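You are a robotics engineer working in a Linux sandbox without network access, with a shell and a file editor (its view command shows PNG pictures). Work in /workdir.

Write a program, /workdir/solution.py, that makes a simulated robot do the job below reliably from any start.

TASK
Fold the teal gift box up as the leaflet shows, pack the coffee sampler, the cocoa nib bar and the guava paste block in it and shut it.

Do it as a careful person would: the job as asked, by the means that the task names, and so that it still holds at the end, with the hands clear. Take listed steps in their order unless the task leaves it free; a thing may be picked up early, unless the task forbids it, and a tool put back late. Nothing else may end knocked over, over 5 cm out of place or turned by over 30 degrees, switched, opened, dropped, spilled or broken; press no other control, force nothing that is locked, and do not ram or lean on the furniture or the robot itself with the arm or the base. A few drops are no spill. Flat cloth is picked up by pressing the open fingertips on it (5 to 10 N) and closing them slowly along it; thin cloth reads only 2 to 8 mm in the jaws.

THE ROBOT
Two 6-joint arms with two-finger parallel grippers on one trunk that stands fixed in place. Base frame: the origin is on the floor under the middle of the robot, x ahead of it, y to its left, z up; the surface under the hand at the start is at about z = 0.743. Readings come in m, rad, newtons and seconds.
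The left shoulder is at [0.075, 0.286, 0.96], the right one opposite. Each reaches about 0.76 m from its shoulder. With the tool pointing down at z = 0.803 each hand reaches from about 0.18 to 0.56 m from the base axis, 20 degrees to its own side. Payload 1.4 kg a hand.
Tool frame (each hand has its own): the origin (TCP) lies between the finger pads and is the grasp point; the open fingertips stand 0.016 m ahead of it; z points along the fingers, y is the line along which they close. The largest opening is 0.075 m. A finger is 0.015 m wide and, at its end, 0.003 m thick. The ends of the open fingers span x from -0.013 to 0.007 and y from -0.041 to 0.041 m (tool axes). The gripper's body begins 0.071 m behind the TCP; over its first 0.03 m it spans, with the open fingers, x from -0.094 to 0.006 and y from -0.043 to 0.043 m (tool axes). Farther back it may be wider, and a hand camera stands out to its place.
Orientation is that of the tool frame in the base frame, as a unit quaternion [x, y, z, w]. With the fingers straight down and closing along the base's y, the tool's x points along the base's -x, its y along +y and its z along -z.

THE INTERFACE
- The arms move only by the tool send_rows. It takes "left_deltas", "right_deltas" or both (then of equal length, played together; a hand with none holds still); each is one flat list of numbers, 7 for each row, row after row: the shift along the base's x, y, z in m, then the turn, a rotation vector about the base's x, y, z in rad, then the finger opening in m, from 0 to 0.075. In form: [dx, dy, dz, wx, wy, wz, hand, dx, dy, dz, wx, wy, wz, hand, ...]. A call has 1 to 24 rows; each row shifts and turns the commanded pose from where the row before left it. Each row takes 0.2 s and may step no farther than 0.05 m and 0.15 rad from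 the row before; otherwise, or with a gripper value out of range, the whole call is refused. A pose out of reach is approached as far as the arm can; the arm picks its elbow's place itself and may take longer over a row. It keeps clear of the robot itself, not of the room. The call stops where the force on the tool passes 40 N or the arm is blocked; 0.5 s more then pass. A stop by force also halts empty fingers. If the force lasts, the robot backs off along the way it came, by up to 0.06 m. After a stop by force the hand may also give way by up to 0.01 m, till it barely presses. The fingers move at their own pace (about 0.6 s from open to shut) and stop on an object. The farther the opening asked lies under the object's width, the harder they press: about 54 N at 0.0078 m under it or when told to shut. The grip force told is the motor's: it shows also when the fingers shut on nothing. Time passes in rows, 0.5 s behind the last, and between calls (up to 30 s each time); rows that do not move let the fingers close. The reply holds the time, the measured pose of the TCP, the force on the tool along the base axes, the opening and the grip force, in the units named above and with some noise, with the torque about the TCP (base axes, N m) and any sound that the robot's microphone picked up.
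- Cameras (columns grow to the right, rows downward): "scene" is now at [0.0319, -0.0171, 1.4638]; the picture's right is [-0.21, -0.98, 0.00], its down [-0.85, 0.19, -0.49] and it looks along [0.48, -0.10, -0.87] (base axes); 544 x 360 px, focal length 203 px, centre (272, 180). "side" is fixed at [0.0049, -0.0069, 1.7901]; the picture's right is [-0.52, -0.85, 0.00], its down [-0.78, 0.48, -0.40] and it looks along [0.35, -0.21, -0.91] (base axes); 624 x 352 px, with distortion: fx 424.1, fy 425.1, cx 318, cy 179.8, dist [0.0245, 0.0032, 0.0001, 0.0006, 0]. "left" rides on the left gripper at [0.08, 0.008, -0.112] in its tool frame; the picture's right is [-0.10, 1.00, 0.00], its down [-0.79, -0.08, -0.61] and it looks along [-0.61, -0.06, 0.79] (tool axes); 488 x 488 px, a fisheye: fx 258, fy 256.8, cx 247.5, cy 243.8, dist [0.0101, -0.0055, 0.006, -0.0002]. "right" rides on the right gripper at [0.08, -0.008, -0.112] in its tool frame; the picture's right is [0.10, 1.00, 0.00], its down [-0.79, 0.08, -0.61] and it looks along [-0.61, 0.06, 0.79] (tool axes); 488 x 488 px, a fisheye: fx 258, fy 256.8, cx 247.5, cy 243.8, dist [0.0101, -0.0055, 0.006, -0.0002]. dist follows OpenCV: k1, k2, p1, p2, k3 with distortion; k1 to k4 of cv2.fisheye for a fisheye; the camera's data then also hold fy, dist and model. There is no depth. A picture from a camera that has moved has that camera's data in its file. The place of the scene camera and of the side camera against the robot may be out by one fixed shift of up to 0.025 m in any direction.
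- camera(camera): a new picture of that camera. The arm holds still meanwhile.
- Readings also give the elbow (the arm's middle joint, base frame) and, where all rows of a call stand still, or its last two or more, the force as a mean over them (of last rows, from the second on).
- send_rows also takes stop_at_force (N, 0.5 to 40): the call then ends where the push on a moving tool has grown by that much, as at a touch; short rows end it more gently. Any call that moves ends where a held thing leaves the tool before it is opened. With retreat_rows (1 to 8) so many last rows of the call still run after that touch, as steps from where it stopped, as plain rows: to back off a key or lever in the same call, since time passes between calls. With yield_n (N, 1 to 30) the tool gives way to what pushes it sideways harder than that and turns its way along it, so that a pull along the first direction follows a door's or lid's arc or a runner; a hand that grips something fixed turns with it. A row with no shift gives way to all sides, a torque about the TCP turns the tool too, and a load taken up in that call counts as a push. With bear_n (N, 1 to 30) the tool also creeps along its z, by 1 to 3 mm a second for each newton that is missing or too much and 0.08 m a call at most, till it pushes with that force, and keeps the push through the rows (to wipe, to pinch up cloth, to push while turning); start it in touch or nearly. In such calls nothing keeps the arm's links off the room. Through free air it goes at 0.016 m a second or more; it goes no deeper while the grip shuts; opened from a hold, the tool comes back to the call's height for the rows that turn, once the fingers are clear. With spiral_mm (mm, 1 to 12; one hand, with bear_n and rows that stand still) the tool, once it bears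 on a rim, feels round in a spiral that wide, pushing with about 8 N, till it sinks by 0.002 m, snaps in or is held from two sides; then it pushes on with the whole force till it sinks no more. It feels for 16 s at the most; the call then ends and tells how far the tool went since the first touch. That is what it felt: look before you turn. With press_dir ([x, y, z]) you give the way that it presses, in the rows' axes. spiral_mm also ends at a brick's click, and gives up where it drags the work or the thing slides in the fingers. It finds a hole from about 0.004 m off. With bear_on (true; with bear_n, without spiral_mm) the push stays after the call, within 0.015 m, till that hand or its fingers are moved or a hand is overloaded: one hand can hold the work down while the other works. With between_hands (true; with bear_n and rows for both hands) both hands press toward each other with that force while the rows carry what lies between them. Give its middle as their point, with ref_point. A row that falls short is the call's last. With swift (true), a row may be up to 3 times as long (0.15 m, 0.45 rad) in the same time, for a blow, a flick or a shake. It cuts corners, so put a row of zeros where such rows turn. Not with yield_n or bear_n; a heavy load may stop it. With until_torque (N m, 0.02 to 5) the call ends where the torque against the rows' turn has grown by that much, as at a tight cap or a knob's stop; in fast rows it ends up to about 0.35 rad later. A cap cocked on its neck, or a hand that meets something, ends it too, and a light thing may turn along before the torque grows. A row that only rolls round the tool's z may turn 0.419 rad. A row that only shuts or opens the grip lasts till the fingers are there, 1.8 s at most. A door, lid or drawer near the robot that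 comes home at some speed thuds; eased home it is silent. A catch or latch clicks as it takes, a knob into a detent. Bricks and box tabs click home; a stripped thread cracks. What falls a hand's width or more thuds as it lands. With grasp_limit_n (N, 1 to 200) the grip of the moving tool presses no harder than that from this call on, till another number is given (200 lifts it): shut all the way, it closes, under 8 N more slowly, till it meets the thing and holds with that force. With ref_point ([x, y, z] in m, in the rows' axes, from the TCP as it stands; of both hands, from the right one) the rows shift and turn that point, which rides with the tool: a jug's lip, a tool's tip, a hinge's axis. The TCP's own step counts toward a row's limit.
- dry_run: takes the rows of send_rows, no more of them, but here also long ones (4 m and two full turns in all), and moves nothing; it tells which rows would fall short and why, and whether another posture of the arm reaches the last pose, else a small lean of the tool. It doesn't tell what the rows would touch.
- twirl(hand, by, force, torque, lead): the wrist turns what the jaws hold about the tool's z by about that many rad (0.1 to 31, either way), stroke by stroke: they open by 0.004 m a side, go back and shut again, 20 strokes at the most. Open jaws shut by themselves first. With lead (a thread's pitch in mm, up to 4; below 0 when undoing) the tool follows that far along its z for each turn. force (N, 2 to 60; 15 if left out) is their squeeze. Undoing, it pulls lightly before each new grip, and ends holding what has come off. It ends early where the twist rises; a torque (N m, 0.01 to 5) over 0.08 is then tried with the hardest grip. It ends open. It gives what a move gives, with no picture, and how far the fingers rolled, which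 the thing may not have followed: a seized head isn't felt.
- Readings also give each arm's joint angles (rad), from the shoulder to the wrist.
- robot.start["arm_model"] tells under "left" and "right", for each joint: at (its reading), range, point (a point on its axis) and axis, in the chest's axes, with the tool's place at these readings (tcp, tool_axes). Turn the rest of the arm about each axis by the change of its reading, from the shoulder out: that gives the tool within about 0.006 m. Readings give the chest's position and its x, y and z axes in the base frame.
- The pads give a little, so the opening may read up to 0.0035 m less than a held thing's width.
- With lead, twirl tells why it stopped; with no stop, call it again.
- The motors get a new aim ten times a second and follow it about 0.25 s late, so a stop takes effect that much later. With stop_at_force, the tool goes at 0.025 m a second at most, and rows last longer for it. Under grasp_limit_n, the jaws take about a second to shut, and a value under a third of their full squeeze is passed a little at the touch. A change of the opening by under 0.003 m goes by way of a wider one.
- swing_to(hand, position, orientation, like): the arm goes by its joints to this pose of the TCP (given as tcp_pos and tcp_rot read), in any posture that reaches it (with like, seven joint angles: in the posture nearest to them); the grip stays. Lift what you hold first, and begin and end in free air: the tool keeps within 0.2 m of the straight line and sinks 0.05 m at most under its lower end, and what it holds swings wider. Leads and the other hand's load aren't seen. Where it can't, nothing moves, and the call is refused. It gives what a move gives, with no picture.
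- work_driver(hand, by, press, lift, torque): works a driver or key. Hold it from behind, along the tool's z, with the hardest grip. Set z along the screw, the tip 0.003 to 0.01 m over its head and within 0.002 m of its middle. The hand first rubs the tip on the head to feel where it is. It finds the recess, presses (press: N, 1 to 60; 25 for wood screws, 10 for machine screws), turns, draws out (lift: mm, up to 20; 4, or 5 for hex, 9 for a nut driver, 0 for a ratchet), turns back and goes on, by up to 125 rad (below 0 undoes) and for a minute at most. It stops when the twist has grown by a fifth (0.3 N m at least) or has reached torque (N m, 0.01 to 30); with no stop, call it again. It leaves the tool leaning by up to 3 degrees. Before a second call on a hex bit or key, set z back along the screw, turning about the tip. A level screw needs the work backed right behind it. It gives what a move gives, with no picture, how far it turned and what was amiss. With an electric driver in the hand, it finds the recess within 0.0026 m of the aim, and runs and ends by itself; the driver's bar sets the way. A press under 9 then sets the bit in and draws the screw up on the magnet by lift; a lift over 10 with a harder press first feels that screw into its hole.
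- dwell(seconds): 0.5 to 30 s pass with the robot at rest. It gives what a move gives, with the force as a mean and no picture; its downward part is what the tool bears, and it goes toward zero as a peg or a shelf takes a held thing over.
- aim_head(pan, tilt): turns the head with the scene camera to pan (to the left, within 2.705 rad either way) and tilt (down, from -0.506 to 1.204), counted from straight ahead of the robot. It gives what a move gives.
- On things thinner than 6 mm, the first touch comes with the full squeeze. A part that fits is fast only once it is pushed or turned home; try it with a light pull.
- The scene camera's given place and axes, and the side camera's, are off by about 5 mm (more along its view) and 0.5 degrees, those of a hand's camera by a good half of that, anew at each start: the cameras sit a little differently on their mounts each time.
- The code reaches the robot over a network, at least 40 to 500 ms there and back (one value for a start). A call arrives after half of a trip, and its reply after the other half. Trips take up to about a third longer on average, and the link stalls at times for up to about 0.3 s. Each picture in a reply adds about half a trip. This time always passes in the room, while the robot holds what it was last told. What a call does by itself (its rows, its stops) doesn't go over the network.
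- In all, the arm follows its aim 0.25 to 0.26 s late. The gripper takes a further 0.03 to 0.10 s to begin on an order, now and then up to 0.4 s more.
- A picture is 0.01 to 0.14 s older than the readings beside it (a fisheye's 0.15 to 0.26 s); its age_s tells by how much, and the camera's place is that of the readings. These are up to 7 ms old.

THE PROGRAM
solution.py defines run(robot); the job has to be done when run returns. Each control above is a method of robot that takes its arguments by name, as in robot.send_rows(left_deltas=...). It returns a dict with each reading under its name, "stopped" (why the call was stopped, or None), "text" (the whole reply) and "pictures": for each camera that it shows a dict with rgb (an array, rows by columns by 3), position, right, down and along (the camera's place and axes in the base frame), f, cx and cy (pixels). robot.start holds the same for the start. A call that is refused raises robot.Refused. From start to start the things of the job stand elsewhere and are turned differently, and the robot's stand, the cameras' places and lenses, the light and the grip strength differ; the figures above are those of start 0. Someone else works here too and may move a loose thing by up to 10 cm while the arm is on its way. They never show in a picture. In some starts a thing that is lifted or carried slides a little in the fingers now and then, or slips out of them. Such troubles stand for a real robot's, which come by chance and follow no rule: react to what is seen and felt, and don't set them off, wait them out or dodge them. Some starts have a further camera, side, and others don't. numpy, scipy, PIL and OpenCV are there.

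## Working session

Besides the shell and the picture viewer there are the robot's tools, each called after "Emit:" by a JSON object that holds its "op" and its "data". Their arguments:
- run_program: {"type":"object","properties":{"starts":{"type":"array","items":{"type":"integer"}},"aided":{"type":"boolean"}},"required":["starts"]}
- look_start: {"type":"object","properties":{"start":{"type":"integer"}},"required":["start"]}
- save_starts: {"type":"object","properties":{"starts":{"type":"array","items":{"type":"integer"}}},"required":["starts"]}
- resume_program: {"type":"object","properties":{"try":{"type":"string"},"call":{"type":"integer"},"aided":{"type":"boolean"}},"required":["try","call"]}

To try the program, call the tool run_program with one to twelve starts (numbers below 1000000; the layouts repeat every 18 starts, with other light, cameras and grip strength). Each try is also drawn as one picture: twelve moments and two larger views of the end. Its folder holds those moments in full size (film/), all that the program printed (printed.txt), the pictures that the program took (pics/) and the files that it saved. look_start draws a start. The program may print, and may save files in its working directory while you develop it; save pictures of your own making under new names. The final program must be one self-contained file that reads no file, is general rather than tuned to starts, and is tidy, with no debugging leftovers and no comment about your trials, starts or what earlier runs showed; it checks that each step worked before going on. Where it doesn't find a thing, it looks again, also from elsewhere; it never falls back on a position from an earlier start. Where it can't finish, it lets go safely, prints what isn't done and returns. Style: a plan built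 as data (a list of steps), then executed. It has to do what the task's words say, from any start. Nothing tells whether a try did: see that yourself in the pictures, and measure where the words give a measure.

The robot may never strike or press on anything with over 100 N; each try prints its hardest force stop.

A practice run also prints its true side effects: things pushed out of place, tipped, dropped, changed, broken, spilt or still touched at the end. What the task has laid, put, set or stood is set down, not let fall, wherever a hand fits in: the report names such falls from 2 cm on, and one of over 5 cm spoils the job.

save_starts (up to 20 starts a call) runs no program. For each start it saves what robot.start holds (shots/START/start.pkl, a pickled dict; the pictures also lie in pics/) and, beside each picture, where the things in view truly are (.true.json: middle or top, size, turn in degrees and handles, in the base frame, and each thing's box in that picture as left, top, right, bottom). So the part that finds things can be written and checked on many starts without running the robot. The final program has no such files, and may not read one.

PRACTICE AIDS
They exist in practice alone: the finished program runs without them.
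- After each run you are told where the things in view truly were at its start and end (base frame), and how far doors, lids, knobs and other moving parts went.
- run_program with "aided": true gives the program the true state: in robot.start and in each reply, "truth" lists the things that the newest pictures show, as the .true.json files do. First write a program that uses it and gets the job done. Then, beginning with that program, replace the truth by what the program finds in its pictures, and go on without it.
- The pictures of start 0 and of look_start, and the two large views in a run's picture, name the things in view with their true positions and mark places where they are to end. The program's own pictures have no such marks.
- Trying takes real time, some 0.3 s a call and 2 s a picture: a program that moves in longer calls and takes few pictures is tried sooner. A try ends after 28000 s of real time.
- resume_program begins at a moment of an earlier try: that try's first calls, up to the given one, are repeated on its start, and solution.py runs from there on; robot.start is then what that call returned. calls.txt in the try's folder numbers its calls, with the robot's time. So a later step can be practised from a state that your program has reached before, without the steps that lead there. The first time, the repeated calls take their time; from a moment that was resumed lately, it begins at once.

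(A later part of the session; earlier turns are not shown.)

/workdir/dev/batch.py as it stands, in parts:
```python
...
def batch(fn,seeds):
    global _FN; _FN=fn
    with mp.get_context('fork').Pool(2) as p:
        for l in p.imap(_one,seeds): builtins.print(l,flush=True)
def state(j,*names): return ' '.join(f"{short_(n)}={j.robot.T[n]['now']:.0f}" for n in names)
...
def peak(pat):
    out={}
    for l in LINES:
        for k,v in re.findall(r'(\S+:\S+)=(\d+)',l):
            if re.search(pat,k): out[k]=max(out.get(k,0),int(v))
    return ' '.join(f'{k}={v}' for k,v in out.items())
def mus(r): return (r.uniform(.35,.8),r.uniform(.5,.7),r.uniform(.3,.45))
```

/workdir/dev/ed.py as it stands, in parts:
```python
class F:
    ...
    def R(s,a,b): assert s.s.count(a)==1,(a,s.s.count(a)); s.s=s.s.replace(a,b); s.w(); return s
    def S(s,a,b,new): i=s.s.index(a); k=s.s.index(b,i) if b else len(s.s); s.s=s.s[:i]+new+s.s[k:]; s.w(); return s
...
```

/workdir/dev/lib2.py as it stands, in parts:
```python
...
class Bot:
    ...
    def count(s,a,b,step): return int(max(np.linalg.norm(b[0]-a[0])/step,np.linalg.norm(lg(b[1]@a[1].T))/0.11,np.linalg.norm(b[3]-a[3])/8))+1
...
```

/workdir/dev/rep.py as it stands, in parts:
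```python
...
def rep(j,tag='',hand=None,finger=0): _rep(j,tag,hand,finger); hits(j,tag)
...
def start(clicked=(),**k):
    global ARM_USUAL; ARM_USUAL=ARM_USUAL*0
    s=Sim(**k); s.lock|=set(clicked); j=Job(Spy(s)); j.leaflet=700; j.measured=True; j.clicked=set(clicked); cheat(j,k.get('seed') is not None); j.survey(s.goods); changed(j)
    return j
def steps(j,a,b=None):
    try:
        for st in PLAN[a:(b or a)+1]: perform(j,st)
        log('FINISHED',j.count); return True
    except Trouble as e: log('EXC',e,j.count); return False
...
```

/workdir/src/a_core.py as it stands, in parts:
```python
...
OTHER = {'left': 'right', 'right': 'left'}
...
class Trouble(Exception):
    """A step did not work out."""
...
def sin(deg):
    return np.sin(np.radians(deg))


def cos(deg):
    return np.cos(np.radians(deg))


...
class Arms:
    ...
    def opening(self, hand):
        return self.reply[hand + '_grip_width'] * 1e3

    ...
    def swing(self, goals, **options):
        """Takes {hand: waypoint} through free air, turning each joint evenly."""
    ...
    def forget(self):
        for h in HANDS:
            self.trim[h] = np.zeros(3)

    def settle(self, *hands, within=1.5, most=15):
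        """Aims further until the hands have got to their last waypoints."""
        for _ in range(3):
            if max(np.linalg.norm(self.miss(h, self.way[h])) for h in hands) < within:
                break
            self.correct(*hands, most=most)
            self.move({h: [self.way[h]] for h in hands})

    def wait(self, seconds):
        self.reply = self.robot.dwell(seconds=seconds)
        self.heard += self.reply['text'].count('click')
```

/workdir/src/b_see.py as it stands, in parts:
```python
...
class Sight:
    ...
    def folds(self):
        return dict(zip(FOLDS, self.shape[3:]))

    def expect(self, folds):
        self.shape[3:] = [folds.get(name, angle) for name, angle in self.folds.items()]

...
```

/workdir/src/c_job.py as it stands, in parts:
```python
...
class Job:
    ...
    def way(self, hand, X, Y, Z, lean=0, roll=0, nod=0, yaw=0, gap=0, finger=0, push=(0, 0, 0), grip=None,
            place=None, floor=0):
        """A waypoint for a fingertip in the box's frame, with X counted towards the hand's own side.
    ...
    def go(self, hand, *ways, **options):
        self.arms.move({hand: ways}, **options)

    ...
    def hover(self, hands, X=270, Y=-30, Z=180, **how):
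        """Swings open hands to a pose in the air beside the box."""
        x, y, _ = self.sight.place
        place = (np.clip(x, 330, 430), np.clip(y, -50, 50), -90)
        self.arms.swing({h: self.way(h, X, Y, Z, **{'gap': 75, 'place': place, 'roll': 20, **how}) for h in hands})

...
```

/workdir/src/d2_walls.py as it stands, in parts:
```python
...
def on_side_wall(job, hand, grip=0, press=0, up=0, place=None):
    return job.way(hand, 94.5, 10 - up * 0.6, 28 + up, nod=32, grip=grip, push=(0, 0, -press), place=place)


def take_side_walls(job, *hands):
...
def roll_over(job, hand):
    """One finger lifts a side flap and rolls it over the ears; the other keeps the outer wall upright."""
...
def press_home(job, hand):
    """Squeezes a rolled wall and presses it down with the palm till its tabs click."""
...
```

```bash
cd /workdir/dev; cat s4.py; cat batch.py; cat ed.py; cat mk.sh sm.sh lg.sh; head -40 /tmp/sim0.txt
```

```text
def ear_grip(job, hand, end, grip=50, up=0, wall=90, press=0):
    inward, high = 40, 24
    Y, Z = 61.5 + high * cos(wall) - inward * sin(wall), 1.5 + high * sin(wall) + inward * cos(wall)
    nod = (40 if end > 0 else 22) - end * (90 - wall)
    return job.way(hand, 94, end * Y - up * sin(nod) * 0.6, Z + up, nod=nod, grip=grip, push=(0, 0, -press))
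def square(job):
    ends = {'left': 1, 'right': -1}; walls = {'left': job.sight.folds['back'], 'right': job.sight.folds['front']}
    def both(*specs, **k): job.arms.move({h: [ear_grip(job, h, ends[h], **{'wall': walls[h], **s}) for s in specs] for h in HANDS}, **k)
    both(dict(up=90), dict(up=45)); job.arms.settle(*HANDS); both(dict(), step=15); job.arms.settle(*HANDS); rep(job, 'in', 'left'); rep(job, 'in', 'right')
    both(*[dict(grip=0)] * 4, grasp_limit_n=200); rep(job, 'grip', 'left'); rep(job, 'grip', 'right')
    both(dict(grip=0, wall=91, press=3), dict(grip=0, wall=92, press=6), step=8); rep(job, 'up', 'left'); rep(job, 'up', 'right')
    job.go('right', *[ear_grip(job, 'right', -1, 40)] * 3, ear_grip(job, 'right', -1, 40, 70)); rep(job, 'off', 'right')
def roll(job, hand):
    T = range(8)
    def at(t, off=4, **own):
        outer, bend = np.interp(t, T, [0, 25, 55, 85, 90, 90, 90, 90]), np.interp(t, T, [0, 32, 42, 52, 62, 95, 125, 150])
        folds = {f'{hand} outer': outer, f'{hand} top': max(bend - 50, bend / 4), f'{hand} inner': min(50, bend * 0.75)}
        how = {**ramp(t, T, nod=[12, 20, 25, 25, 25, 25, 25, 25], lean=[56, 50, 32, 15, 12, 3, 0, 0], gap=[0, 0, 0, 0, 44, 48, 44, 34],
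                      force=[0, 1, 1.5, 2, 2.5, 3, 3, 2], spot=[212, 212, 204, 194, 194, 200, 208, 216]), **own}
        return job.behind(hand, f'{hand} inner', (how.pop('spot'), -5), folds, off=off, finger=-1, floor=8, **how)
    job.go(hand, at(0, -90, spot=255), at(0, -20, spot=250))
    job.go(hand, at(0, -3, spot=245), at(0, -3), step=10); rep(job, 'under', hand, -1)
    for t in range(1, 8):
        job.go(hand, at(t - 0.5), at(t), step=8); rep(job, f'roll{t}', hand, -1)
    job.arms.wait(4); rep(job, 'waited', hand, -1); home(job, hand)
def home(job, hand):
    def at(Z, gap, f=0, grip=None, Y=22, nod=42): return job.way(hand, 100 + (gap - 10) / 6, Y, Z, nod=nod, gap=gap, grip=grip, finger=1, push=(0, 0, -f))
    job.go(hand, at(24, 32, Y=10, nod=35), at(24, 26), step=8); rep(job, 'deep', hand, 1)
    job.go(hand, at(24, 18), *[at(24, 10, grip=0)] * 7, grasp_limit_n=9); rep(job, 'squeezed', hand, 1)
    for f in (0, 8, 15, 22):
        job.go(hand, at(16, 10, f, 0), at(16, 10, f, 0)); rep(job, f'palm{f}', hand, 1)
        if 'click' in job.arms.reply['text']: break
    job.go(hand, at(16, 10, 22, 0)); rep(job, 'more', hand, 1)
    job.go(hand, *[at(18, 10, 4, 0)] * 2, grasp_limit_n=30)
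def let_go(job, hand):
    w = job.arms.way[hand]; w = w._replace(grip=32, push=np.zeros(3))
    job.go(hand, w, w, w, w._replace(p=w.p - w.R[:, 2] * 80)); rep(job, 'rest', hand, -1)
def ears(job, hand):
    come, press, leave = holder(job, OTHER[hand], 45, 0, 12, lean=32, nod=10)
    job.go(OTHER[hand], *come); job.go(OTHER[hand], *press, step=10)
    ear(job, hand, 1, 142); cheat(job); ear(job, hand, -1, 140); cheat(job)
    job.go(OTHER[hand], *leave)
# usage inside rep.py: batch(fn, seeds) ; fn(seed, rng) -> text
import multiprocessing as mp
def _one(seed):
    global QUIET; QUIET=True; LINES.clear()
    try: out=_FN(seed,np.random.default_rng(1000+seed))
    except Exception as e: out='ERR '+traceback.format_exc()[-400:]
    open(f'/tmp/sim{seed}.txt','w').write('\n'.join(LINES)+'\n')
    return f'{seed} {out} '+' '.join(l[8:70] for l in LINES if l.startswith('TROUBLE'))[:130]
def batch(fn,seeds):
    global _FN; _FN=fn
    with mp.get_context('fork').Pool(2) as p:
        for l in p.imap(_one,seeds): builtins.print(l,flush=True)
def state(j,*names): return ' '.join(f"{short_(n)}={j.robot.T[n]['now']:.0f}" for n in names)
short_=short
def peak(pat):
    out={}
    for l in LINES:
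        for k,v in re.findall(r'(\S+:\S+)=(\d+)',l):
            if re.search(pat,k): out[k]=max(out.get(k,0),int(v))
    return ' '.join(f'{k}={v}' for k,v in out.items())
def mus(r): return (r.uniform(.35,.8),r.uniform(.5,.7),r.uniform(.3,.45))
class F:
    def __init__(s,n): import glob; s.p=glob.glob(f'/workdir/src/{n}_*.py')[0]; s.s=open(s.p).read()
    def R(s,a,b): assert s.s.count(a)==1,(a,s.s.count(a)); s.s=s.s.replace(a,b); s.w(); return s
    def S(s,a,b,new): i=s.s.index(a); k=s.s.index(b,i) if b else len(s.s); s.s=s.s[:i]+new+s.s[k:]; s.w(); return s
    def w(s): open(s.p,'w').write(s.s)
#!/bin/bash
# mk.sh LAST [RUNDIR-prefix STATE]   (extra code in $X)
cd /workdir/dev; cat $(LC_ALL=C ls ../src/*.py) dbg.py $X > ../solution.py; echo "LAST = $1" >> ../solution.py
[ -n "$2" ] && python3 -c "
import base64,zlib,glob,pickle
b=open(glob.glob('/workdir/runs/$2*/state_$3.pkl')[0],'rb').read(); print('call',pickle.loads(b)['n'])
open('../solution.py','a').write('\nSTATE=%r\n'%base64.b64encode(zlib.compress(b)))"
python3 -m py_compile ../solution.py
#!/bin/bash
# summary
for d in /workdir/runs/$1*; do echo "#### $(basename $d) $(grep '^== ' $d/log.txt | awk '{print $2}' | tr '\n' ' ')"; grep -E '^(TROUBLE|EXC|FINISHED|end t|let_go)' $d/log.txt | cut -c1-${W:-170}; done
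#!/bin/bash
# lg.sh RUNPREFIX [from-step [to-step]]
for d in /workdir/runs/$1*; do echo "#### $(basename $d)"; awk -v a="${2:-0}" -v b="${3:-99}" '/^== /{s=$2+0} s>=a && s<=b' $d/log.txt | cut -c1-${W:-190}; done
== 16a roll the right side wall over the ears call 0 t=0
  5 square l[95 23 27] g3 F[2 8 7] box[417 -15 -91] back=87 front=90
        rF-:RFE=24 rF+:RFE=24 lF+:LBE=22 lF-:LBE=32 lF+:LFE=30
  5 square r[ 95 -18  25] g3 F[ 3 -6  8] box[417 -15 -91] 
  8 under r[214  -2   9] g-3 F[ 4  5 -3] box[412 -12 -92] front=87 LBE=91
        rF-:RFE=10 rF+:RFE=12 lF+:LFE=19 lF+:LBE=49 lF-:LBE=39
  10 roll4 r[79 -9 82] g44 F[0 0 3] box[406 -11 -95] RO=5
        lF+:LFE=3 lF+:LBE=35 lF-:LBE=35 rF-:RIW=0 rF+:RIW=2
  12 roll7 r[80 -9 21] g34 F[-1  0  3] box[405 -10 -95] 
        lF+:LBE=35 lF-:LBE=35 lF+:LFE=3
  15 squeezed [93. 23. 23.] g3.0 gf0 F[ 2.  3. -2.] t=2.34894887706265 i=26.64123869261082 heard=0
        lF+:LFE=6 lF+:LBE=48 lF-:LBE=37 rF-:RBE=9 rF+:RBE=11
PRINT   trouble: the right side flap did not roll over
TROUBLE Trouble('the right side flap did not roll over') ['side_wall:1372']
  15 exc l[95 19 26] g3 F[ 0 -1  6] box[404  -8 -96] LBE=94 RBE=85
  15 exc r[93 23 23] g3 F[-3  2 -2] box[404  -8 -96] 
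  27 look  box[403  -9 -95] back=78 LBE=87 LFE=85 RBE=81
        rF-:RBE=10 rF+:RBE=11 lF+:LBE=26 lF-:LBE=22 lF+:LFE=10
== 16b roll the right side wall over the ears call 27 t=58
  37 square l[95 15 22] g3 F[-5  6 15] box[397  -6 -95] front=91 LBE=91 LFE=80
        lF+:LBE=37 rF-:RFE=28 rF+:RFE=42 lF-:LBE=33 lF+:LFE=39
  37 square r[ 93 -27  25] g3 F[  5 -10   9] box[397  -6 -95] 
  40 under r[216  -3  13] g-3 F[ 4  5 -3] box[400 -10 -97] 
        rF-:RFE=8 rF+:RFE=7 lF+:LFE=28 lF+:LBE=16 lF-:LBE=20
  42 roll4 r[84 -4 88] g44 F[ 2 -1  5] box[400 -10 -97] LBE=94 LFE=83 RI=74 RO=29 RT=27
        lF+:LFE=12 lF+:LBE=21 lF-:LBE=25 rF-:RIW=1 rF+:RIW=2
  44 roll7 r[81  1 31] g34 F[-1  0  6] box[400 -10 -97] RI=116 RO=16 RT=43
        lF+:LFE=7 lF+:LBE=15 lF-:LBE=19 rF+:RIW=3
  47 squeezed [98. 24. 27.] g3.0 gf0 F[ 3.  3. -3.] t=22.865690082709946 i=66.50847940550791 heard=0
        lF+:LFE=7 lF+:LBE=15 lF-:LBE=20 rF+:RIW=3 rF+:RBE=10 rF-:RBE=10
PRINT   trouble: the right side flap did not roll over
TROUBLE Trouble('the right side flap did not roll over') ['side_wall:1372']
  47 exc l[90 26 23] g3 F[-1  3  7] box[400  -9 -97] front=87 RBE=88 RI=67 RO=21 RT=23
  47 exc r[98 24 27] g3 F[-4  2 -3] box[400  -9 -97] 
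  59 look  box[387 -10 -89] LBE=87 LFE=64 RBE=81
        lF+:LFE=7 rF-:RBE=15 rF+:RBE=14 lF+:LBE=14 lF-:LBE=17 lF+2:LFE=11 lF-:LFE=1
== 16c roll the right side wall over the ears call 59 t=121
-- bring [415.   0. -90.]
  69 front wall l[ 52 -93  18] g-3 F[-3 -4  3] box[391 -12 -90] 
        lF+:FW=1 lF+2:FW=7
```

```bash
cd /workdir/dev; W=170 ./lg.sh 061_start27 16a 17a | head -50; ls ../runs | tail -30
```

```text
#### 061_start27
049_start4
050_start4
051_start4
052_start4
053_start4
054_start4
055_start4
056_start4
056_start5
056_start6
056_start7
057_start4
058_start4
059_start4
060_start0
060_start11
060_start13
060_start14
060_start16
060_start7
061_start18
061_start19
061_start22
061_start24
061_start25
061_start27
061_start29
061_start32
061_start34
061_start35
```

```bash
cd /workdir/dev; W=150 ./lg.sh 061_start27 12 16 | grep -v margin | head -64; for s in 32 34 35; do W=150 ./lg.sh 061_start$s 15 16 | grep -v margin | head -14; done
```

```text
#### 061_start27
== 12a fold the left back ear in call 241 t=489
  248 back top l[115  26  35] g0 F[ 0 -3 -2] box[424  -9 -88] back=72 front=77 LBE=75 RBE=-0
  257 back top l[59 37 26] g0 F[ 1 -1  2] box[424  -9 -88] back=64 LBE=138 LW=1
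 look (571, 0.9, 2148) [413.  -9. -88.] err[-0.8 -0.7  0.2] front=81(77) back=66(66) LFE=-6(-6) LBE=84(81) RFE=-6(-6)
== 13a fold the right back ear in call 266 t=549
  273 back top r[114  33  41] g0 F[-1 -4  0] box[427 -12 -88] LBE=81 RBE=73 RI=23
  280 back top r[62 40 29] g0 F[-3  5 -2] box[427 -12 -88] RBE=137 RW=0
 look (575, 0.92, 2096) [416.  -9. -88.] err[-0.3  1.3  0.1] RBE=82(79)
== 14a fold the left front ear in call 289 t=607
  298 front wall r[ 42 -66  39] g2 F[0 0 0] box[426 -10 -87] front=81 RBE=79
  305 front top l[ 64 -39  22] g0 F[ 0  0 -2] box[426 -10 -87] front=84 LFE=142
 look (565, 0.91, 2027) [414.  -9. -87.] err[-0.2 -0.9  0.2] front=88(86) LFE=79(81)
== 15a fold the right front ear in call 314 t=662
  324 front wall l[ 41 -60  41] g3 F[-2 -3  0] box[426 -10 -88] front=87 LFE=81
  331 front top r[ 64 -39  22] g0 F[ 0 -5  3] box[426  -8 -88] front=83 RFE=145
 look (591, 0.93, 2011) [414.  -7. -88.] err[-0.4  0.9  0.1] front=84(84) RFE=83(83)
== 16a roll the right side wall over the ears call 340 t=717
  350 square l[93 21 23] g2 F[1 6 8] box[425 -12 -86] front=91 LBE=85 LFE=78 RFE=90
  350 square r[ 98 -22  21] g2 F[ 2 -6  5] box[425 -12 -86] 
  353 under r[211 -13   4] g0 F[ 3  4 -3] box[424 -12 -86] back=89
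  355 roll4 r[ 76 -16  76] g44 F[0 0 1] box[424 -12 -86] RFE=83 RO=3
  357 roll7 r[ 80 -19  14] g34 F[-1  0  1] box[424 -12 -85] RI=41
  360 squeezed [99. 12. 15.] g1.9 gf54.8 F[1. 2. 0.] t=-1.0 i=40.9 heard=0
PRINT   trouble: the right side flap did not roll over
TROUBLE Trouble('the right side flap did not roll over') ['side_wall:1372']
  360 exc l[95 19 24] g2 F[-1  3  9] box[426 -11 -85] 
  361 exc r[99 12 15] g2 F[-2  1  0] box[426 -11 -85] 
 look (506, 0.89, 1828) [411.  -6. -82.] err[ 0.4 -0.3  0.5] back=79 LFE=71(69) RT=6(-1) RI=37(41)
== 16b roll the right side wall over the ears call 378 t=787
-- bring [415.   0. -90.]
  388 front wall l[ 43 -71  29] g2 F[-3 -1  1] box[420 -20 -83] back=76 front=79 LBE=80 LFE=69
 look (549, 0.89, 1945) [409. -12. -91.] err[-0.1  1.9  0. ] back=76(75) RT=5(-1)
  408 square l[88 10 10] g2 F[1 5 3] box[417 -18 -92] front=90 LBE=90 LFE=48 RFE=92
  408 square r[ 95 -21  24] g2 F[ 2 -4  3] box[417 -18 -92] 
  411 under r[207  -4  15] g0 F[ 4  5 -4] box[417 -18 -92] back=91 front=86 LFE=51
  413 roll4 r[73 -8 86] g44 F[0 0 2] box[417 -18 -91] RFE=83
  415 roll7 r[ 75 -10  26] g34 F[ 0 -2  1] box[417 -18 -91] 
  418 squeezed [93. 22. 28.] g1.1 gf54.8 F[3. 3. 1.] t=0.2 i=40.4 heard=0
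PRINT   trouble: the right side flap did not roll over
TROUBLE Trouble('the right side flap did not roll over') ['side_wall:1372']
  418 exc l[92 10 10] g2 F[0 3 3] box[420 -16 -90] LFE=47 RFE=93
  419 exc r[93 22 28] g1 F[-3  3  1] box[420 -16 -90] 
 look (523, 0.9, 1846) [399. -13. -84.] err[-0.   0.7  0.2] LFE=55(55) RBE=69(67) RT=6(0)
== 16c roll the right side wall over the ears call 436 t=890
  446 square l[92 12 16] g2 F[-2  0  6] box[407 -16 -84] tilt1 z0.746 front=90 LFE=55 RBE=66
  446 square r[ 95 -22  23] g2 F[ 1 -2  6] box[407 -16 -84] tilt1 z0.746 
  449 under r[211  -3  14] g0 F[ 5  7 -4] box[406 -17 -84] front=86
  451 roll4 r[75 -7 88] g44 F[-1  0  2] box[406 -17 -83] RFE=83
  453 roll7 r[77 -9 26] g34 F[0 0 3] box[406 -18 -83] 
  456 squeezed [92. 25. 28.] g0.0 gf44.5 F[ 1.  3. -0.] t=0.4 i=41.0 heard=0
PRINT   trouble: the right side flap did not roll over
TROUBLE Trouble('the right side flap did not roll over') ['side_wall:1372']
  456 exc l[92  9 15] g2 F[0 2 4] box[406 -18 -83] RFE=94
  457 exc r[92 25 28] g0 F[-3  1  0] box[406 -18 -83] 
 look (520, 0.92, 1731) [388. -17. -79.] err[-0.1 -0.7  0.1] RBE=64(65)
EXC Trouble('it did not work in 3 tries') ['perform:1625']
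end t= 962.5
#### 061_start32
== 15a fold the right front ear in call 551 t=1019
  557 front wall l[ 42 -64  38] g2 F[-1 -1  2] box[412   0 -96] front=88 LFE=86
  564 front top r[ 65 -37  21] g0 F[ 1  1 -2] box[413   1 -96] front=84 RFE=138
 look (555, 0.91, 2035) [409.   6. -96.] err[-1.4  2.6  0.2] RFE=79(80)
== 16a roll the right side wall over the ears call 573 t=1068
  580 square l[96 25 30] g2 F[1 6 9] box[412   4 -95] front=90 LBE=88 RFE=89
  580 square r[ 93 -20  21] g2 F[1 0 4] box[412   4 -95] 
  583 under r[217  -3   4] g0 F[ 2  1 -4] box[414   4 -95] back=84
  585 roll4 r[ 80 -11  76] g43 F[0 0 2] box[413   4 -95] tilt1 z0.746 RFE=80 RI=16 RO=6 RT=30
  587 roll7 r[ 83 -11  15] g34 F[-1 -1  1] box[413   4 -95] tilt1 z0.745 
  590 squeezed [92. 22. 20.] g1.9 gf53.5 F[2. 4. 0.] t=29.8 i=15.8 heard=0
PRINT   trouble: the right side flap did not roll over
TROUBLE Trouble('the right side flap did not roll over') ['side_wall:1372']
#### 061_start34
== 15a fold the right front ear in call 369 t=757
  375 front wall l[ 41 -61  40] g3 F[-1 -1  1] box[407   7 -87] front=89 LFE=78
  382 front top r[ 64 -39  21] g0 F[0 0 2] box[408   9 -86] front=82 RFE=152
 look (606, 0.92, 2228) [405.   8. -87.] err[-0.5  0.7  0.2] RFE=86(87)
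== 16a roll the right side wall over the ears call 391 t=809
  400 square l[93 22 27] g2 F[1 5 8] box[411   9 -84] front=88 LBE=86 RFE=89
  400 square r[ 95 -18  24] g2 F[ 2 -6  5] box[411   9 -84] 
  403 under r[216  -9   2] g0 F[ 1 -1 -1] box[411   9 -84] back=88
  405 roll4 r[ 79 -16  74] g44 F[-1  1  2] box[412  10 -83] LFE=76 RO=9 RT=36
  407 roll7 r[ 80 -16  13] g34 F[ 1 -1  2] box[412  10 -83] 
  410 squeezed [94. 15. 16.] g1.9 gf57.4 F[1. 3. 0.] t=35.7 i=15.6 heard=0
PRINT   trouble: the right side flap did not roll over
TROUBLE Trouble('the right side flap did not roll over') ['side_wall:1372']
#### 061_start35
== 15a fold the right front ear in call 407 t=867
  416 front wall l[ 41 -59  42] g2 F[-1 -2  2] box[414  -1 -88] front=88 LFE=77
  423 front top r[ 63 -38  22] g0 F[1 4 0] box[415   1 -88] front=82 RFE=149
 look (595, 0.92, 2435) [414.  -2. -88.] err[0.1 0.8 0.7] RFE=83(86)
== 16a roll the right side wall over the ears call 432 t=924
  442 square l[96 23 27] g2 F[ 0  7 10] box[417   1 -86] front=88 LBE=85 LFE=73 RFE=89
  442 square r[ 95 -16  24] g2 F[ 1 -4  7] box[417   1 -86] 
  445 under r[213  -8   4] g0 F[3 1 0] box[418   2 -85] tilt1 z0.745 back=88 RT=2
  447 roll4 r[ 75 -14  77] g44 F[0 0 2] box[419   2 -84] tilt1 z0.745 RFE=86 RO=5 RT=6
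  449 roll7 r[ 77 -15  16] g34 F[-1 -1  3] box[418   2 -84] RI=35
  452 squeezed [94. 17. 17.] g2.0 gf56.5 F[ 3.  3. -1.] t=5.7 i=35.4 heard=0
PRINT   trouble: the right side flap did not roll over
TROUBLE Trouble('the right side flap did not roll over') ['side_wall:1372']
```

```bash
cd /workdir/dev; export OMP_NUM_THREADS=1; python3 - <<'E'
from ed import F
f=F('d2')
f.S('def square_walls','def roll_over','''def on_back_ear(job, hand, grip=0, press=0, up=0, angle=None):
    a = angle or job.sight.folds['back']
    nod = 40 - (90 - a) * 0.5
    return job.way(hand, 94, 61.5 + 26 * cos(a) - 38 * sin(a) - up * sin(nod) * 0.6, 1.5 + 26 * sin(a) + 38 * cos(a) + up,
                   nod=nod, grip=grip, push=(0, 0, -press))


def take_back_ear(job, hand):
    at = partial(on_back_ear, job, hand)
    job.arms.swing({hand: at(62, 0, 100)})
    job.go(hand, at(62, 0, 50))
    job.arms.settle(hand)
    job.go(hand, at(62), step=15)
    job.arms.settle(hand)
    job.go(hand, *[at()] * 5, at(0, 3), grasp_limit_n=20)
    rep(job, 'ear', hand)  #D
    if job.arms.opening(hand) < 0.8:
        raise Trouble('the hand missed the back ear')


''')
f.R('def roll_over(job, hand):','def roll_over(job, hand, meanwhile):')
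f.R("""    rep(job, 'roll4', hand, -1)  #D
""","""    rep(job, 'roll4', hand, -1)  #D
    meanwhile()
    rep(job, 'square', OTHER[hand])  #D
""")
f.S("    if other in job.clicked:\n        take_side_walls","    press_home(job, hand)\n","""
    def square():
        if other not in job.clicked:
            job.go(other, on_back_ear(job, other, 0, 3, angle=82), on_back_ear(job, other, 0, 6, angle=92), step=8)

    job.hover([hand])
    if other in job.clicked:
        take_side_walls(job, other)
        job.go(other, on_side_wall(job, other, press=4))
    else:
        take_back_ear(job, other)
    roll_over(job, hand, square)
""")
E
cat > /tmp/b1.py <<'E'
def f(seed,r):
    E={k:r.uniform(76,92) for k in('LFE','RFE','LBE','RBE')}
    j=start(place=(415+r.uniform(-17,17),r.uniform(-24,24),-90+r.uniform(-6,6)),folds=dict(FW=r.uniform(80,88),BW=r.uniform(64,84),LIW=r.uniform(14,28),RIW=r.uniform(14,28),RLW=r.uniform(-5,5),LLW=r.uniform(-5,5),**E),seed=seed,mu=mus(r))
    a=state(j,'front','back','left inner','right inner','right front ear','right back ear'); ok=steps(j,16,17)
    return f"{ok} {list(j.count.values())} {a} -> {state(j,'front','back','lid','left wing','right wing')} {peak('LW|lid|TF|table|plat|BW')}"
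batch(f,range(10))
E
time python3 rep.py < /tmp/b1.py; head -60 /tmp/sim0.txt
```

```text
0 False [3] front=86 back=74 LI=26 RI=25 RFE=86 RBE=79 -> front=86 back=74 lid=-1 LW=-3 RW=-3  Trouble('force stop in row 3') ['side_wall:1380', 'press_home: Trouble('the right side flap did not roll over') ['side_wall:1 Trou
1 False [3] front=81 back=65 LI=16 RI=15 RFE=76 RBE=90 -> front=81 back=65 lid=-1 LW=3 RW=5 rF-:table=43 Trouble('the right side flap did not roll over') ['side_wall:1 Trouble('force stop in row 2') ['side_wall:1380', 'press_home: Trou
2 False [3] front=81 back=80 LI=19 RI=27 RFE=82 RBE=82 -> front=81 back=80 lid=-0 LW=-1 RW=-2  Trouble('force stop in row 0') ['side_wall:1380', 'press_home: Trouble('the right side flap did not roll over') ['side_wall:1 Trou
3 False [1, 3] front=85 back=83 LI=24 RI=17 RFE=80 RBE=87 -> front=84 back=84 lid=-0 LW=2 RW=-4  Trouble('the left side flap did not roll over') ['side_wall:13 Trouble('the left side flap did not roll over') ['side_wall:13 Trou
4 False [3] front=85 back=68 LI=25 RI=23 RFE=78 RBE=82 -> front=85 back=68 lid=-1 LW=-5 RW=-3 rF-:table=43 Trouble('the right side flap did not roll over') ['side_wall:1 Trouble('force stop in row 1') ['side_wall:1380', 'press_home: Trou
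5 False [3] front=84 back=77 LI=18 RI=27 RFE=91 RBE=86 -> front=84 back=78 lid=-1 LW=2 RW=-3  Trouble('the right side flap did not roll over') ['side_wall:1 Trouble('the right side flap did not roll over') ['side_wall:1 Trou
6 False [3] front=83 back=77 LI=21 RI=26 RFE=86 RBE=80 -> front=83 back=77 lid=-1 LW=-4 RW=3 rF-:table=39 Trouble('the right side flap did not roll over') ['side_wall:1 Trouble('force stop in row 3') ['side_wall:1380', 'press_home: Trou
7 False [3] front=82 back=70 LI=14 RI=25 RFE=89 RBE=79 -> front=82 back=70 lid=-1 LW=3 RW=-0  Trouble('force stop in row 1') ['side_wall:1380', 'press_home: Trouble('the right side flap did not roll over') ['side_wall:1 Trou
8 False [1, 3] front=80 back=68 LI=19 RI=16 RFE=89 RBE=92 -> front=84 back=83 lid=-0 LW=-1 RW=-3  Trouble('force stop in row 1') ['side_wall:1380', 'press_home: Trouble('the left side flap did not roll over') ['side_wall:13 Trou
9 False [3] front=84 back=63 LI=16 RI=27 RFE=81 RBE=80 -> front=84 back=63 lid=-1 LW=3 RW=-4  Trouble('the right side flap did not roll over') ['side_wall:1 Trouble('the right side flap did not roll over') ['side_wall:1 Trou
== 16a roll the right side wall over the ears call 0 t=0
  6 ear l[92 33 36] g3 F[-2 -4  4] box[418 -17 -92] LBE=90
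        lF+:LBE=9 lF-:LBE=11
  8 under r[214  -2   9] g-3 F[ 4  5 -3] box[417 -17 -92] 
        lF+:LBE=9 lF-:LBE=9
  10 roll4 r[84 -5 84] g44 F[ 2 -1  4] box[416 -13 -93] back=77 RBE=82 RI=71 RO=63 RT=27
        lF+:LBE=10 lF-:LBE=10 rF-:RIW=2 rF+:RIW=2
  11 square l[94 26 27] g3 F[2 6 2] box[416 -13 -93] back=86 RBE=87
        lF+:LBE=11 lF-:LBE=9 rF-:RIW=2
  13 roll7 r[79 -3 67] g36 F[ 1 -9 32] box[416 -12 -93] RFE=90 RI=79 RO=69 RT=40
        lF+:LBE=9 lF-:LBE=9 rF-:RIW=33 lF+:LFE=3 rF+:RIW=29 rF+:RWT=10
PRINT   trouble: force stop in row 3
TROUBLE Trouble('force stop in row 3') ['side_wall:1380', 'press_home:1348', 'go:737']
  14 exc l[94 26 26] g3 F[0 0 0] box[416 -12 -93] 
        lF+:LFE=4 lF+:LBE=9 lF-:LBE=9 rF+:RWT=11 rF-:RIW=25 rF+:RIW=26
  14 exc r[97 -3 69] g34 F[ 1 -2  1] box[416 -12 -93] 
  26 look  box[416 -12 -93] back=74 LBE=84 RBE=79 RFE=86 RI=46 RO=41 RT=21
        lF+:LBE=5 lF-:LBE=5 rF-:RIW=6 rF+:RIW=6
== 16b roll the right side wall over the ears call 26 t=54
  31 ear l[92 33 36] g3 F[-2 -5  4] box[419 -14 -92] LBE=89
        lF+:LBE=7 lF-:LBE=11
  33 under r[213  -5   9] g-3 F[ 4  5 -3] box[419 -14 -92] 
        lF+:LBE=11 lF-:LBE=10
  35 roll4 r[ 78 -10  84] g44 F[ 2 -1  4] box[419 -13 -93] RI=72 RO=37 RT=33
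        lF+:LBE=11 lF-:LBE=10 rF+:RIW=2 rF-:RIW=1
  36 square l[93 27 29] g3 F[2 7 4] box[419 -12 -93] back=85 RO=33
        lF+:LBE=10 lF-:LBE=10 rF+:RIW=2
  38 roll7 r[86 -5 27] g34 F[0 0 7] box[419 -12 -92] RBE=84 RI=115 RO=20 RT=50
        lF+:LBE=9 lF-:LBE=9 rF+:RIW=18
  41 squeezed [93. 22. 24.] g2.9 gf0 F[ 3.  5. -3.] t=29.91599463260445 i=73.15112027351994 heard=0
        lF+:LBE=11 lF-:LBE=9 rF+:RIW=4 rF+:RFE=10 rF+:RBE=14 rF+2:RIW=2 rpalm:RIW=1 rF+2:RFE=19 rF-:RFE=12 rF-2:RFE=11 lF+:LFE=8 rF-:RBE=13
PRINT   trouble: the right side flap did not roll over
TROUBLE Trouble('the right side flap did not roll over') ['side_wall:1380']
  41 exc l[96 23 26] g3 F[1 3 4] box[419 -10 -92] back=87 RBE=90 RFE=90 RI=73 RT=30
  41 exc r[93 22 24] g3 F[-5  3 -3] box[419 -10 -92] 
  53 look  box[417  -9 -91] back=74 LBE=84 LFE=80 RBE=79 RFE=86 RI=68 RO=25
        rF-:RFE=7 rF-2:RFE=8 rF+:RFE=7 rF+2:RFE=7 lF+:LFE=5 rF-:RBE=13 rF+:RBE=15 lF+:LBE=9 lF-:LBE=7 rpalm:RIW=1
== 16c roll the right side wall over the ears call 53 t=111
  64 ear l[90 25 30] g3 F[-3 -3  5] box[421 -10 -94] LBE=93
        lF+:LBE=14 lF-:LBE=15
  66 under r[215  -5  12] g-3 F[ 4  6 -3] box[421 -10 -95] back=77
        lF+:LBE=10 lF-:LBE=15
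  68 roll4 r[ 80 -11  84] g44 F[0 0 3] box[420 -12 -95] 
        lF+:LBE=14 lF-:LBE=15
  69 square l[94 16 22] g5 F[1 7 9] box[418 -12 -94] tilt2 z0.747 back=84 LBE=88 LFE=67
        lF+:LBE=16 lF-:LBE=16 lF+:LFE=2 lF+2:LFE=11
  71 roll7 r[ 81 -11  23] g34 F[-2  0  3] box[417 -11 -93] RO=23 RT=27
        lF+2:LFE=11 lF+:LBE=16 lF-:LBE=16 rF+2:RIW=0
  74 squeezed [96. 22. 26.] g3.0 gf0 F[ 4.  4. -3.] t=29.404180794180903 i=71.86903373650425 heard=0
        lF+2:LFE=6 lF+:LBE=15 lF-:LBE=17 rF+:RBE=19 rpalm:RIW=1 rF-:RBE=14
PRINT   trouble: the right side flap did not roll over
TROUBLE Trouble('the right side flap did not roll over') ['side_wall:1380']
  74 exc l[94 16 21] g4 F[-1  2  8] box[417 -10 -93] LBE=91 RBE=88 RI=72 RO=19
  74 exc r[96 22 26] g3 F[-4  4 -3] box[417 -10 -93] 
  86 look  box[407  -4 -87] back=74 LBE=84 LFE=35 RBE=79 RI=68 RO=25
        lF+2:LFE=4 rF-:RBE=15 rF+:RBE=20 lF+:LBE=8 lF-:LBE=15 rpalm:RIW=10 lF+3:LFE=2 rF+3:RIW=9
EXC it did not work in 3 tries {16: 3}
real	2m48.946s
user	5m14.078s
sys	0m0.292s
```

```bash
cd /workdir/dev; export OMP_NUM_THREADS=1; python3 - <<'E'
from ed import F
f=F('d2')
f.S('def roll_over','def press_home','''def roll_over(job, hand, meanwhile):
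    """The shut fingers slide under a side flap and raise it; then one keeps it upright while the other rolls it over."""
    def at(X, Z, lean, nod, gap=0, inward=0, down=0):
        return job.way(hand, X, -5, Z, lean=lean, nod=nod, gap=gap, finger=1, push=(-inward, 0, -down), floor=5)

    job.arms.swing({hand: at(260, 90, 56, 12)})
    job.go(hand, at(255, 22, 56, 12))
    job.go(hand, at(248, 8, 56, 12), step=10)
    job.arms.settle(hand, within=2)
    job.go(hand, at(205, 8, 56, 12), at(178, 9, 56, 12, 0, 1), at(160, 14, 56, 14, 0, 2), step=10)
    rep(job, 'under', hand, 1)  #D
    job.go(hand, at(146, 25, 54, 18, 0, 2), at(129, 41, 52, 20, 0, 2), at(106, 51, 50, 22, 0, 3), step=10)
    rep(job, 'raised', hand, 1)  #D
    job.arms.forget()
    meanwhile()
    rep(job, 'square', OTHER[hand])  #D
    job.go(hand, at(109, 60, 50, 22, 6, 2), at(106, 60, 50, 22, 20, 3), at(102, 57, 48, 23, 34, 3), at(101, 54, 42, 24, 46, 3), step=8)
    rep(job, 'spread', hand, 1)  #D
    job.go(hand, at(101, 50, 25, 25, 48, 2, 2), at(102, 44, 8, 25, 48, 1, 3), at(103, 34, 0, 25, 44, 0, 3), at(104, 26, 0, 25, 35, 0, 2),
           step=8)
    job.sight.expect({f'{hand} outer': 75, f'{hand} top': 60, f'{hand} inner': 75})
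    job.arms.wait(4)
    rep(job, 'rolled', hand, 1)  #D


''')
f.R("job.go(hand, *[at()] * 5, at(0, 3), grasp_limit_n=20)","job.go(hand, *[at()] * 4, at(0, 3), grasp_limit_n=200)")
f.R("on_back_ear(job, other, 0, 6, angle=92)","on_back_ear(job, other, 0, 6, angle=94)")
E
sed -i 's/range(10)/range(8)/' /tmp/b1.py; time python3 rep.py < /tmp/b1.py; head -50 /tmp/sim0.txt
```

```text
0 False [3, 3] front=86 back=74 LI=26 RI=25 RFE=86 RBE=79 -> front=85 back=83 lid=1 LW=-3 RW=-93 rF-2:RLW=13 lF-2:lid=3 lF-3:lid=3 rF-3:RLW=18 rpalm:RLW=13 rF-2:lid=9 rF-3:lid=19 lF-:LWT=28 lF-2:LWT=56 lF-:table=9 Trouble('the right side flap did not roll over') ['side_wall:1 Trouble('the hand missed the front wall') ['carry_by_front:107 Trou
1 False [3] front=81 back=65 LI=16 RI=15 RFE=76 RBE=90 -> front=80 back=65 lid=-21 LW=3 RW=56 rF-:RLW=14 rF-2:RLW=7 rF-3:RLW=8 rpalm:RLW=7 Trouble('the right side flap did not roll over') ['side_wall:1 Trouble('the hand missed the front wall') ['carry_by_front:107 Trou
2 False [2, 3] front=81 back=80 LI=19 RI=27 RFE=82 RBE=82 -> front=84 back=84 lid=-13 LW=-1 RW=6 rF-2:RLW=26 lF-:LWT=29 lF-2:LWT=24 Trouble('the right side flap did not roll over') ['side_wall:1 Trouble('the hand missed the front wall') ['carry_by_front:107 Trou
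3 False [3] front=85 back=83 LI=24 RI=17 RFE=80 RBE=87 -> front=85 back=83 lid=-0 LW=2 RW=-98 lF+2:LLW=1 lF+3:LLW=1 lF-2:lid=6 lF-3:lid=6 rF-2:RLW=16 rF-3:RLW=24 rpalm:RLW=14 rF-3:lid=20 Trouble('the right side flap did not roll over') ['side_wall:1 Trouble('the hand missed the front wall') ['carry_by_front:107 Trou
4 False [3] front=85 back=68 LI=25 RI=23 RFE=78 RBE=82 -> front=83 back=67 lid=-47 LW=-5 RW=68 rF-2:RLW=12 rF-:RLW=17 rF-3:RLW=10 rpalm:RLW=10 lcam:platform=23 Trouble('the right side flap did not roll over') ['side_wall:1 Trouble('the hand missed the front wall') ['carry_by_front:107 Trou
5 False [1, 3] front=84 back=77 LI=18 RI=27 RFE=91 RBE=86 -> front=84 back=83 lid=-23 LW=2 RW=24 rF-2:RLW=1 rF-3:RLW=1 rF+2:RLW=18 lF-:LWT=19 lF-2:LWT=21 lF-3:LWT=8 Trouble('the left side flap did not roll over') ['side_wall:13 Trouble('the hand missed the front wall') ['carry_by_front:107 Trou
6 False [3] front=83 back=77 LI=21 RI=26 RFE=86 RBE=80 -> front=83 back=76 lid=-22 LW=-4 RW=58 rF-2:RLW=13 rF-3:RLW=8 rpalm:RLW=8 Trouble('the right side flap did not roll over') ['side_wall:1 Trouble('the hand missed the front wall') ['carry_by_front:107 Trou
7 False [3, 3] front=82 back=70 LI=14 RI=25 RFE=89 RBE=79 -> front=84 back=83 lid=-2 LW=4 RW=-34 rF-:RLW=13 rF-2:RLW=17 rF-3:RLW=17 lF-2:lid=4 lF-3:lid=4 rF-2:lid=2 rF-3:lid=2 rF+2:RLW=1 rF+3:RLW=1 lF-:LWT=15 lF-2:LWT=25 Trouble('the right side flap did not roll over') ['side_wall:1 Trouble('the hand missed the front wall') ['carry_by_front:107 Trou
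== 16a roll the right side wall over the ears call 0 t=0
  6 ear l[91 34 36] g3 F[-2 -3  4] box[421 -20 -91] LBE=88
        lF+:LBE=40 lF-:LBE=37
  11 under r[161  -5  15] g-3 F[ 5  5 -3] box[418  -5 -94] LBE=93 RI=40 RO=10 RT=7
        lF+:LBE=49 lF-:LBE=43 rF-:RIW=2 rF-2:RIW=1 rF+:RIW=5
  12 raised r[105 -11  49] g-3 F[ 4  5 -3] box[ 408    7 -100] tilt4 z0.7506 LBE=100 RI=25 RO=58 RT=0
        lF+:LBE=40 lF-:LBE=34 rF-2:RIW=1 rF+:RIW=7 rF-:RIW=3 rF+:RWT=2 rF-:RWT=3 rF+:ROW=3
  13 square l[105  28  29] g3 F[0 5 4] box[ 405    7 -100] back=82 RBE=85 RO=62
        lF+:LBE=28 lF-:LBE=33 rF+:ROW=4 rF-:RWT=1
  14 spread r[107 -15  47] g45 F[ 5  4 -3] box[ 387   35 -113] tilt5 z0.7525 back=87 LBE=115 lid=12 RBE=89 RFE=89 RO=79 RT=4 RW=-55
        lF+:LBE=32 lF-:LBE=33 rF+:ROW=3 rF-:ROW=4 rF-:RWT=5 rF-2:RLW=13 rF-:RIW=4 lF-2:lid=3 lF-3:lid=3
  16 rolled r[124  26  40] g35 F[8 2 9] box[ 388   35 -109] back=80 LBE=112 lid=-4 RBE=79 RFE=86 RI=61 RO=38 RT=25 RW=-100
        rF-2:RLW=8 lF+:LBE=49 lF-:LBE=32 rF-:RIW=10 lF-2:lid=3 lF-3:lid=3 rF-3:RLW=18 rF-2:RIW=5 rpalm:RLW=13 rF-3:RIW=8
  19 squeezed [110.  32.  29.] g2.8 gf0 F[ 4. -1. -0.] t=26.316039853479538 i=64.68775171721019 heard=0
        rpalm:RLW=10 lF+:LBE=28 lF-:LBE=29 rF-3:RIW=55 rpalm:RIW=15 rcam:RIW=8 rF+3:RIW=56
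PRINT   trouble: the right side flap did not roll over
TROUBLE Trouble('the right side flap did not roll over') ['side_wall:1381']
  19 exc l[117  24  30] g3 F[-3  1  7] box[ 385   39 -112] lid=3 RI=65 RO=16 RW=-97
  19 exc r[110  32  29] g3 F[0 4 0] box[ 385   39 -112] 
  31 look  box[ 382   49 -114] back=74 LBE=84 RI=36 RO=25 RT=14 RW=-93
        rpalm:RLW=4 lF+:LBE=26 lF-:LBE=21 rpalm:RIW=2 rF-3:RIW=53 rF+3:RIW=55 rcam:RIW=1
== 16b roll the right side wall over the ears call 31 t=62
-- bring [415.   0. -90.]
  41 front wall l[ 27 -78  28] g-3 F[1 3 1] box[ 398   36 -115] 
        lF+:FW=29 lF+2:FW=12
PRINT   trouble: the hand missed the front wall
TROUBLE Trouble('the hand missed the front wall') ['carry_by_front:1073']
  41 exc l[ 27 -78  28] g-3 F[1 3 1] box[ 398   36 -115] 
  41 exc r[317 150 168] g75 F[ 2 -6 -1] box[ 398   36 -115] 
  53 look  box[ 398   36 -115] 
-- bring [415.   0. -90.]
  58 front wall l[ 41 -61  39] g3 F[-1  1  3] box[ 401   34 -115] 
        lF+:FW=12 lF-:FW=9
  62 look  box[413   0 -90] 
        lF+:FW=29 lF-:FW=14
  68 ear l[92 36 37] g3 F[-2 -3  4] box[422  -4 -86] LBE=87
        lF+:LBE=33 lF-:LBE=33
  73 under r[156  -7  16] g-3 F[ 3  6 -3] box[418  -3 -87] 
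        lF+:LBE=49 lF-:LBE=40
  74 raised r[107 -14  47] g-3 F[ 4  5 -3] box[409  15 -94] tilt7 z0.7542 back=80 LBE=97 RBE=82 RO=58
        lF+:LBE=41 lF-:LBE=33 rF-:RWT=3 rF-:ROW=3 rF+:ROW=5
  75 square l[103  29  29] g3 F[0 4 6] box[408  16 -93] back=84 RBE=86 RO=64
        lF+:LBE=30 lF-:LBE=33 rF-:ROW=1 rF+:ROW=4
  76 spread r[96 -7 59] g47 F[2 5 0] box[397  22 -99] LBE=102 RFE=88 RI=54 RO=77 RT=22
        lF+:LBE=33 lF-:LBE=28 rF+:ROW=4 rF-:ROW=4 rF-:RWT=5 rF-:RIW=3
  78 rolled r[113  26  67] g33 F[10 -6 24] box[412  13 -89] LBE=93 lid=-5 RI=81 RO=62 RT=37
        lF+:LBE=32 lF-:LBE=27 rF+:ROW=5 rF-:RIW=52 rF-2:lid=9 rF-3:lid=19 rF+:RWT=17 rF+:RIW=57
  81 squeezed [101.  47.  71.] g-3.4 gf0 F[-12.  -4.  21.] t=45.45862596251331 i=72.68199166686179 heard=0
        rF-3:lid=19 lF+:LBE=29 lF-:LBE=27 rF-:RIW=55 rF+:RIW=53 lF+:LFE=14
PRINT   trouble: the right side flap did not roll over
real	4m37.100s
user	8m13.385s
sys	0m0.165s
```

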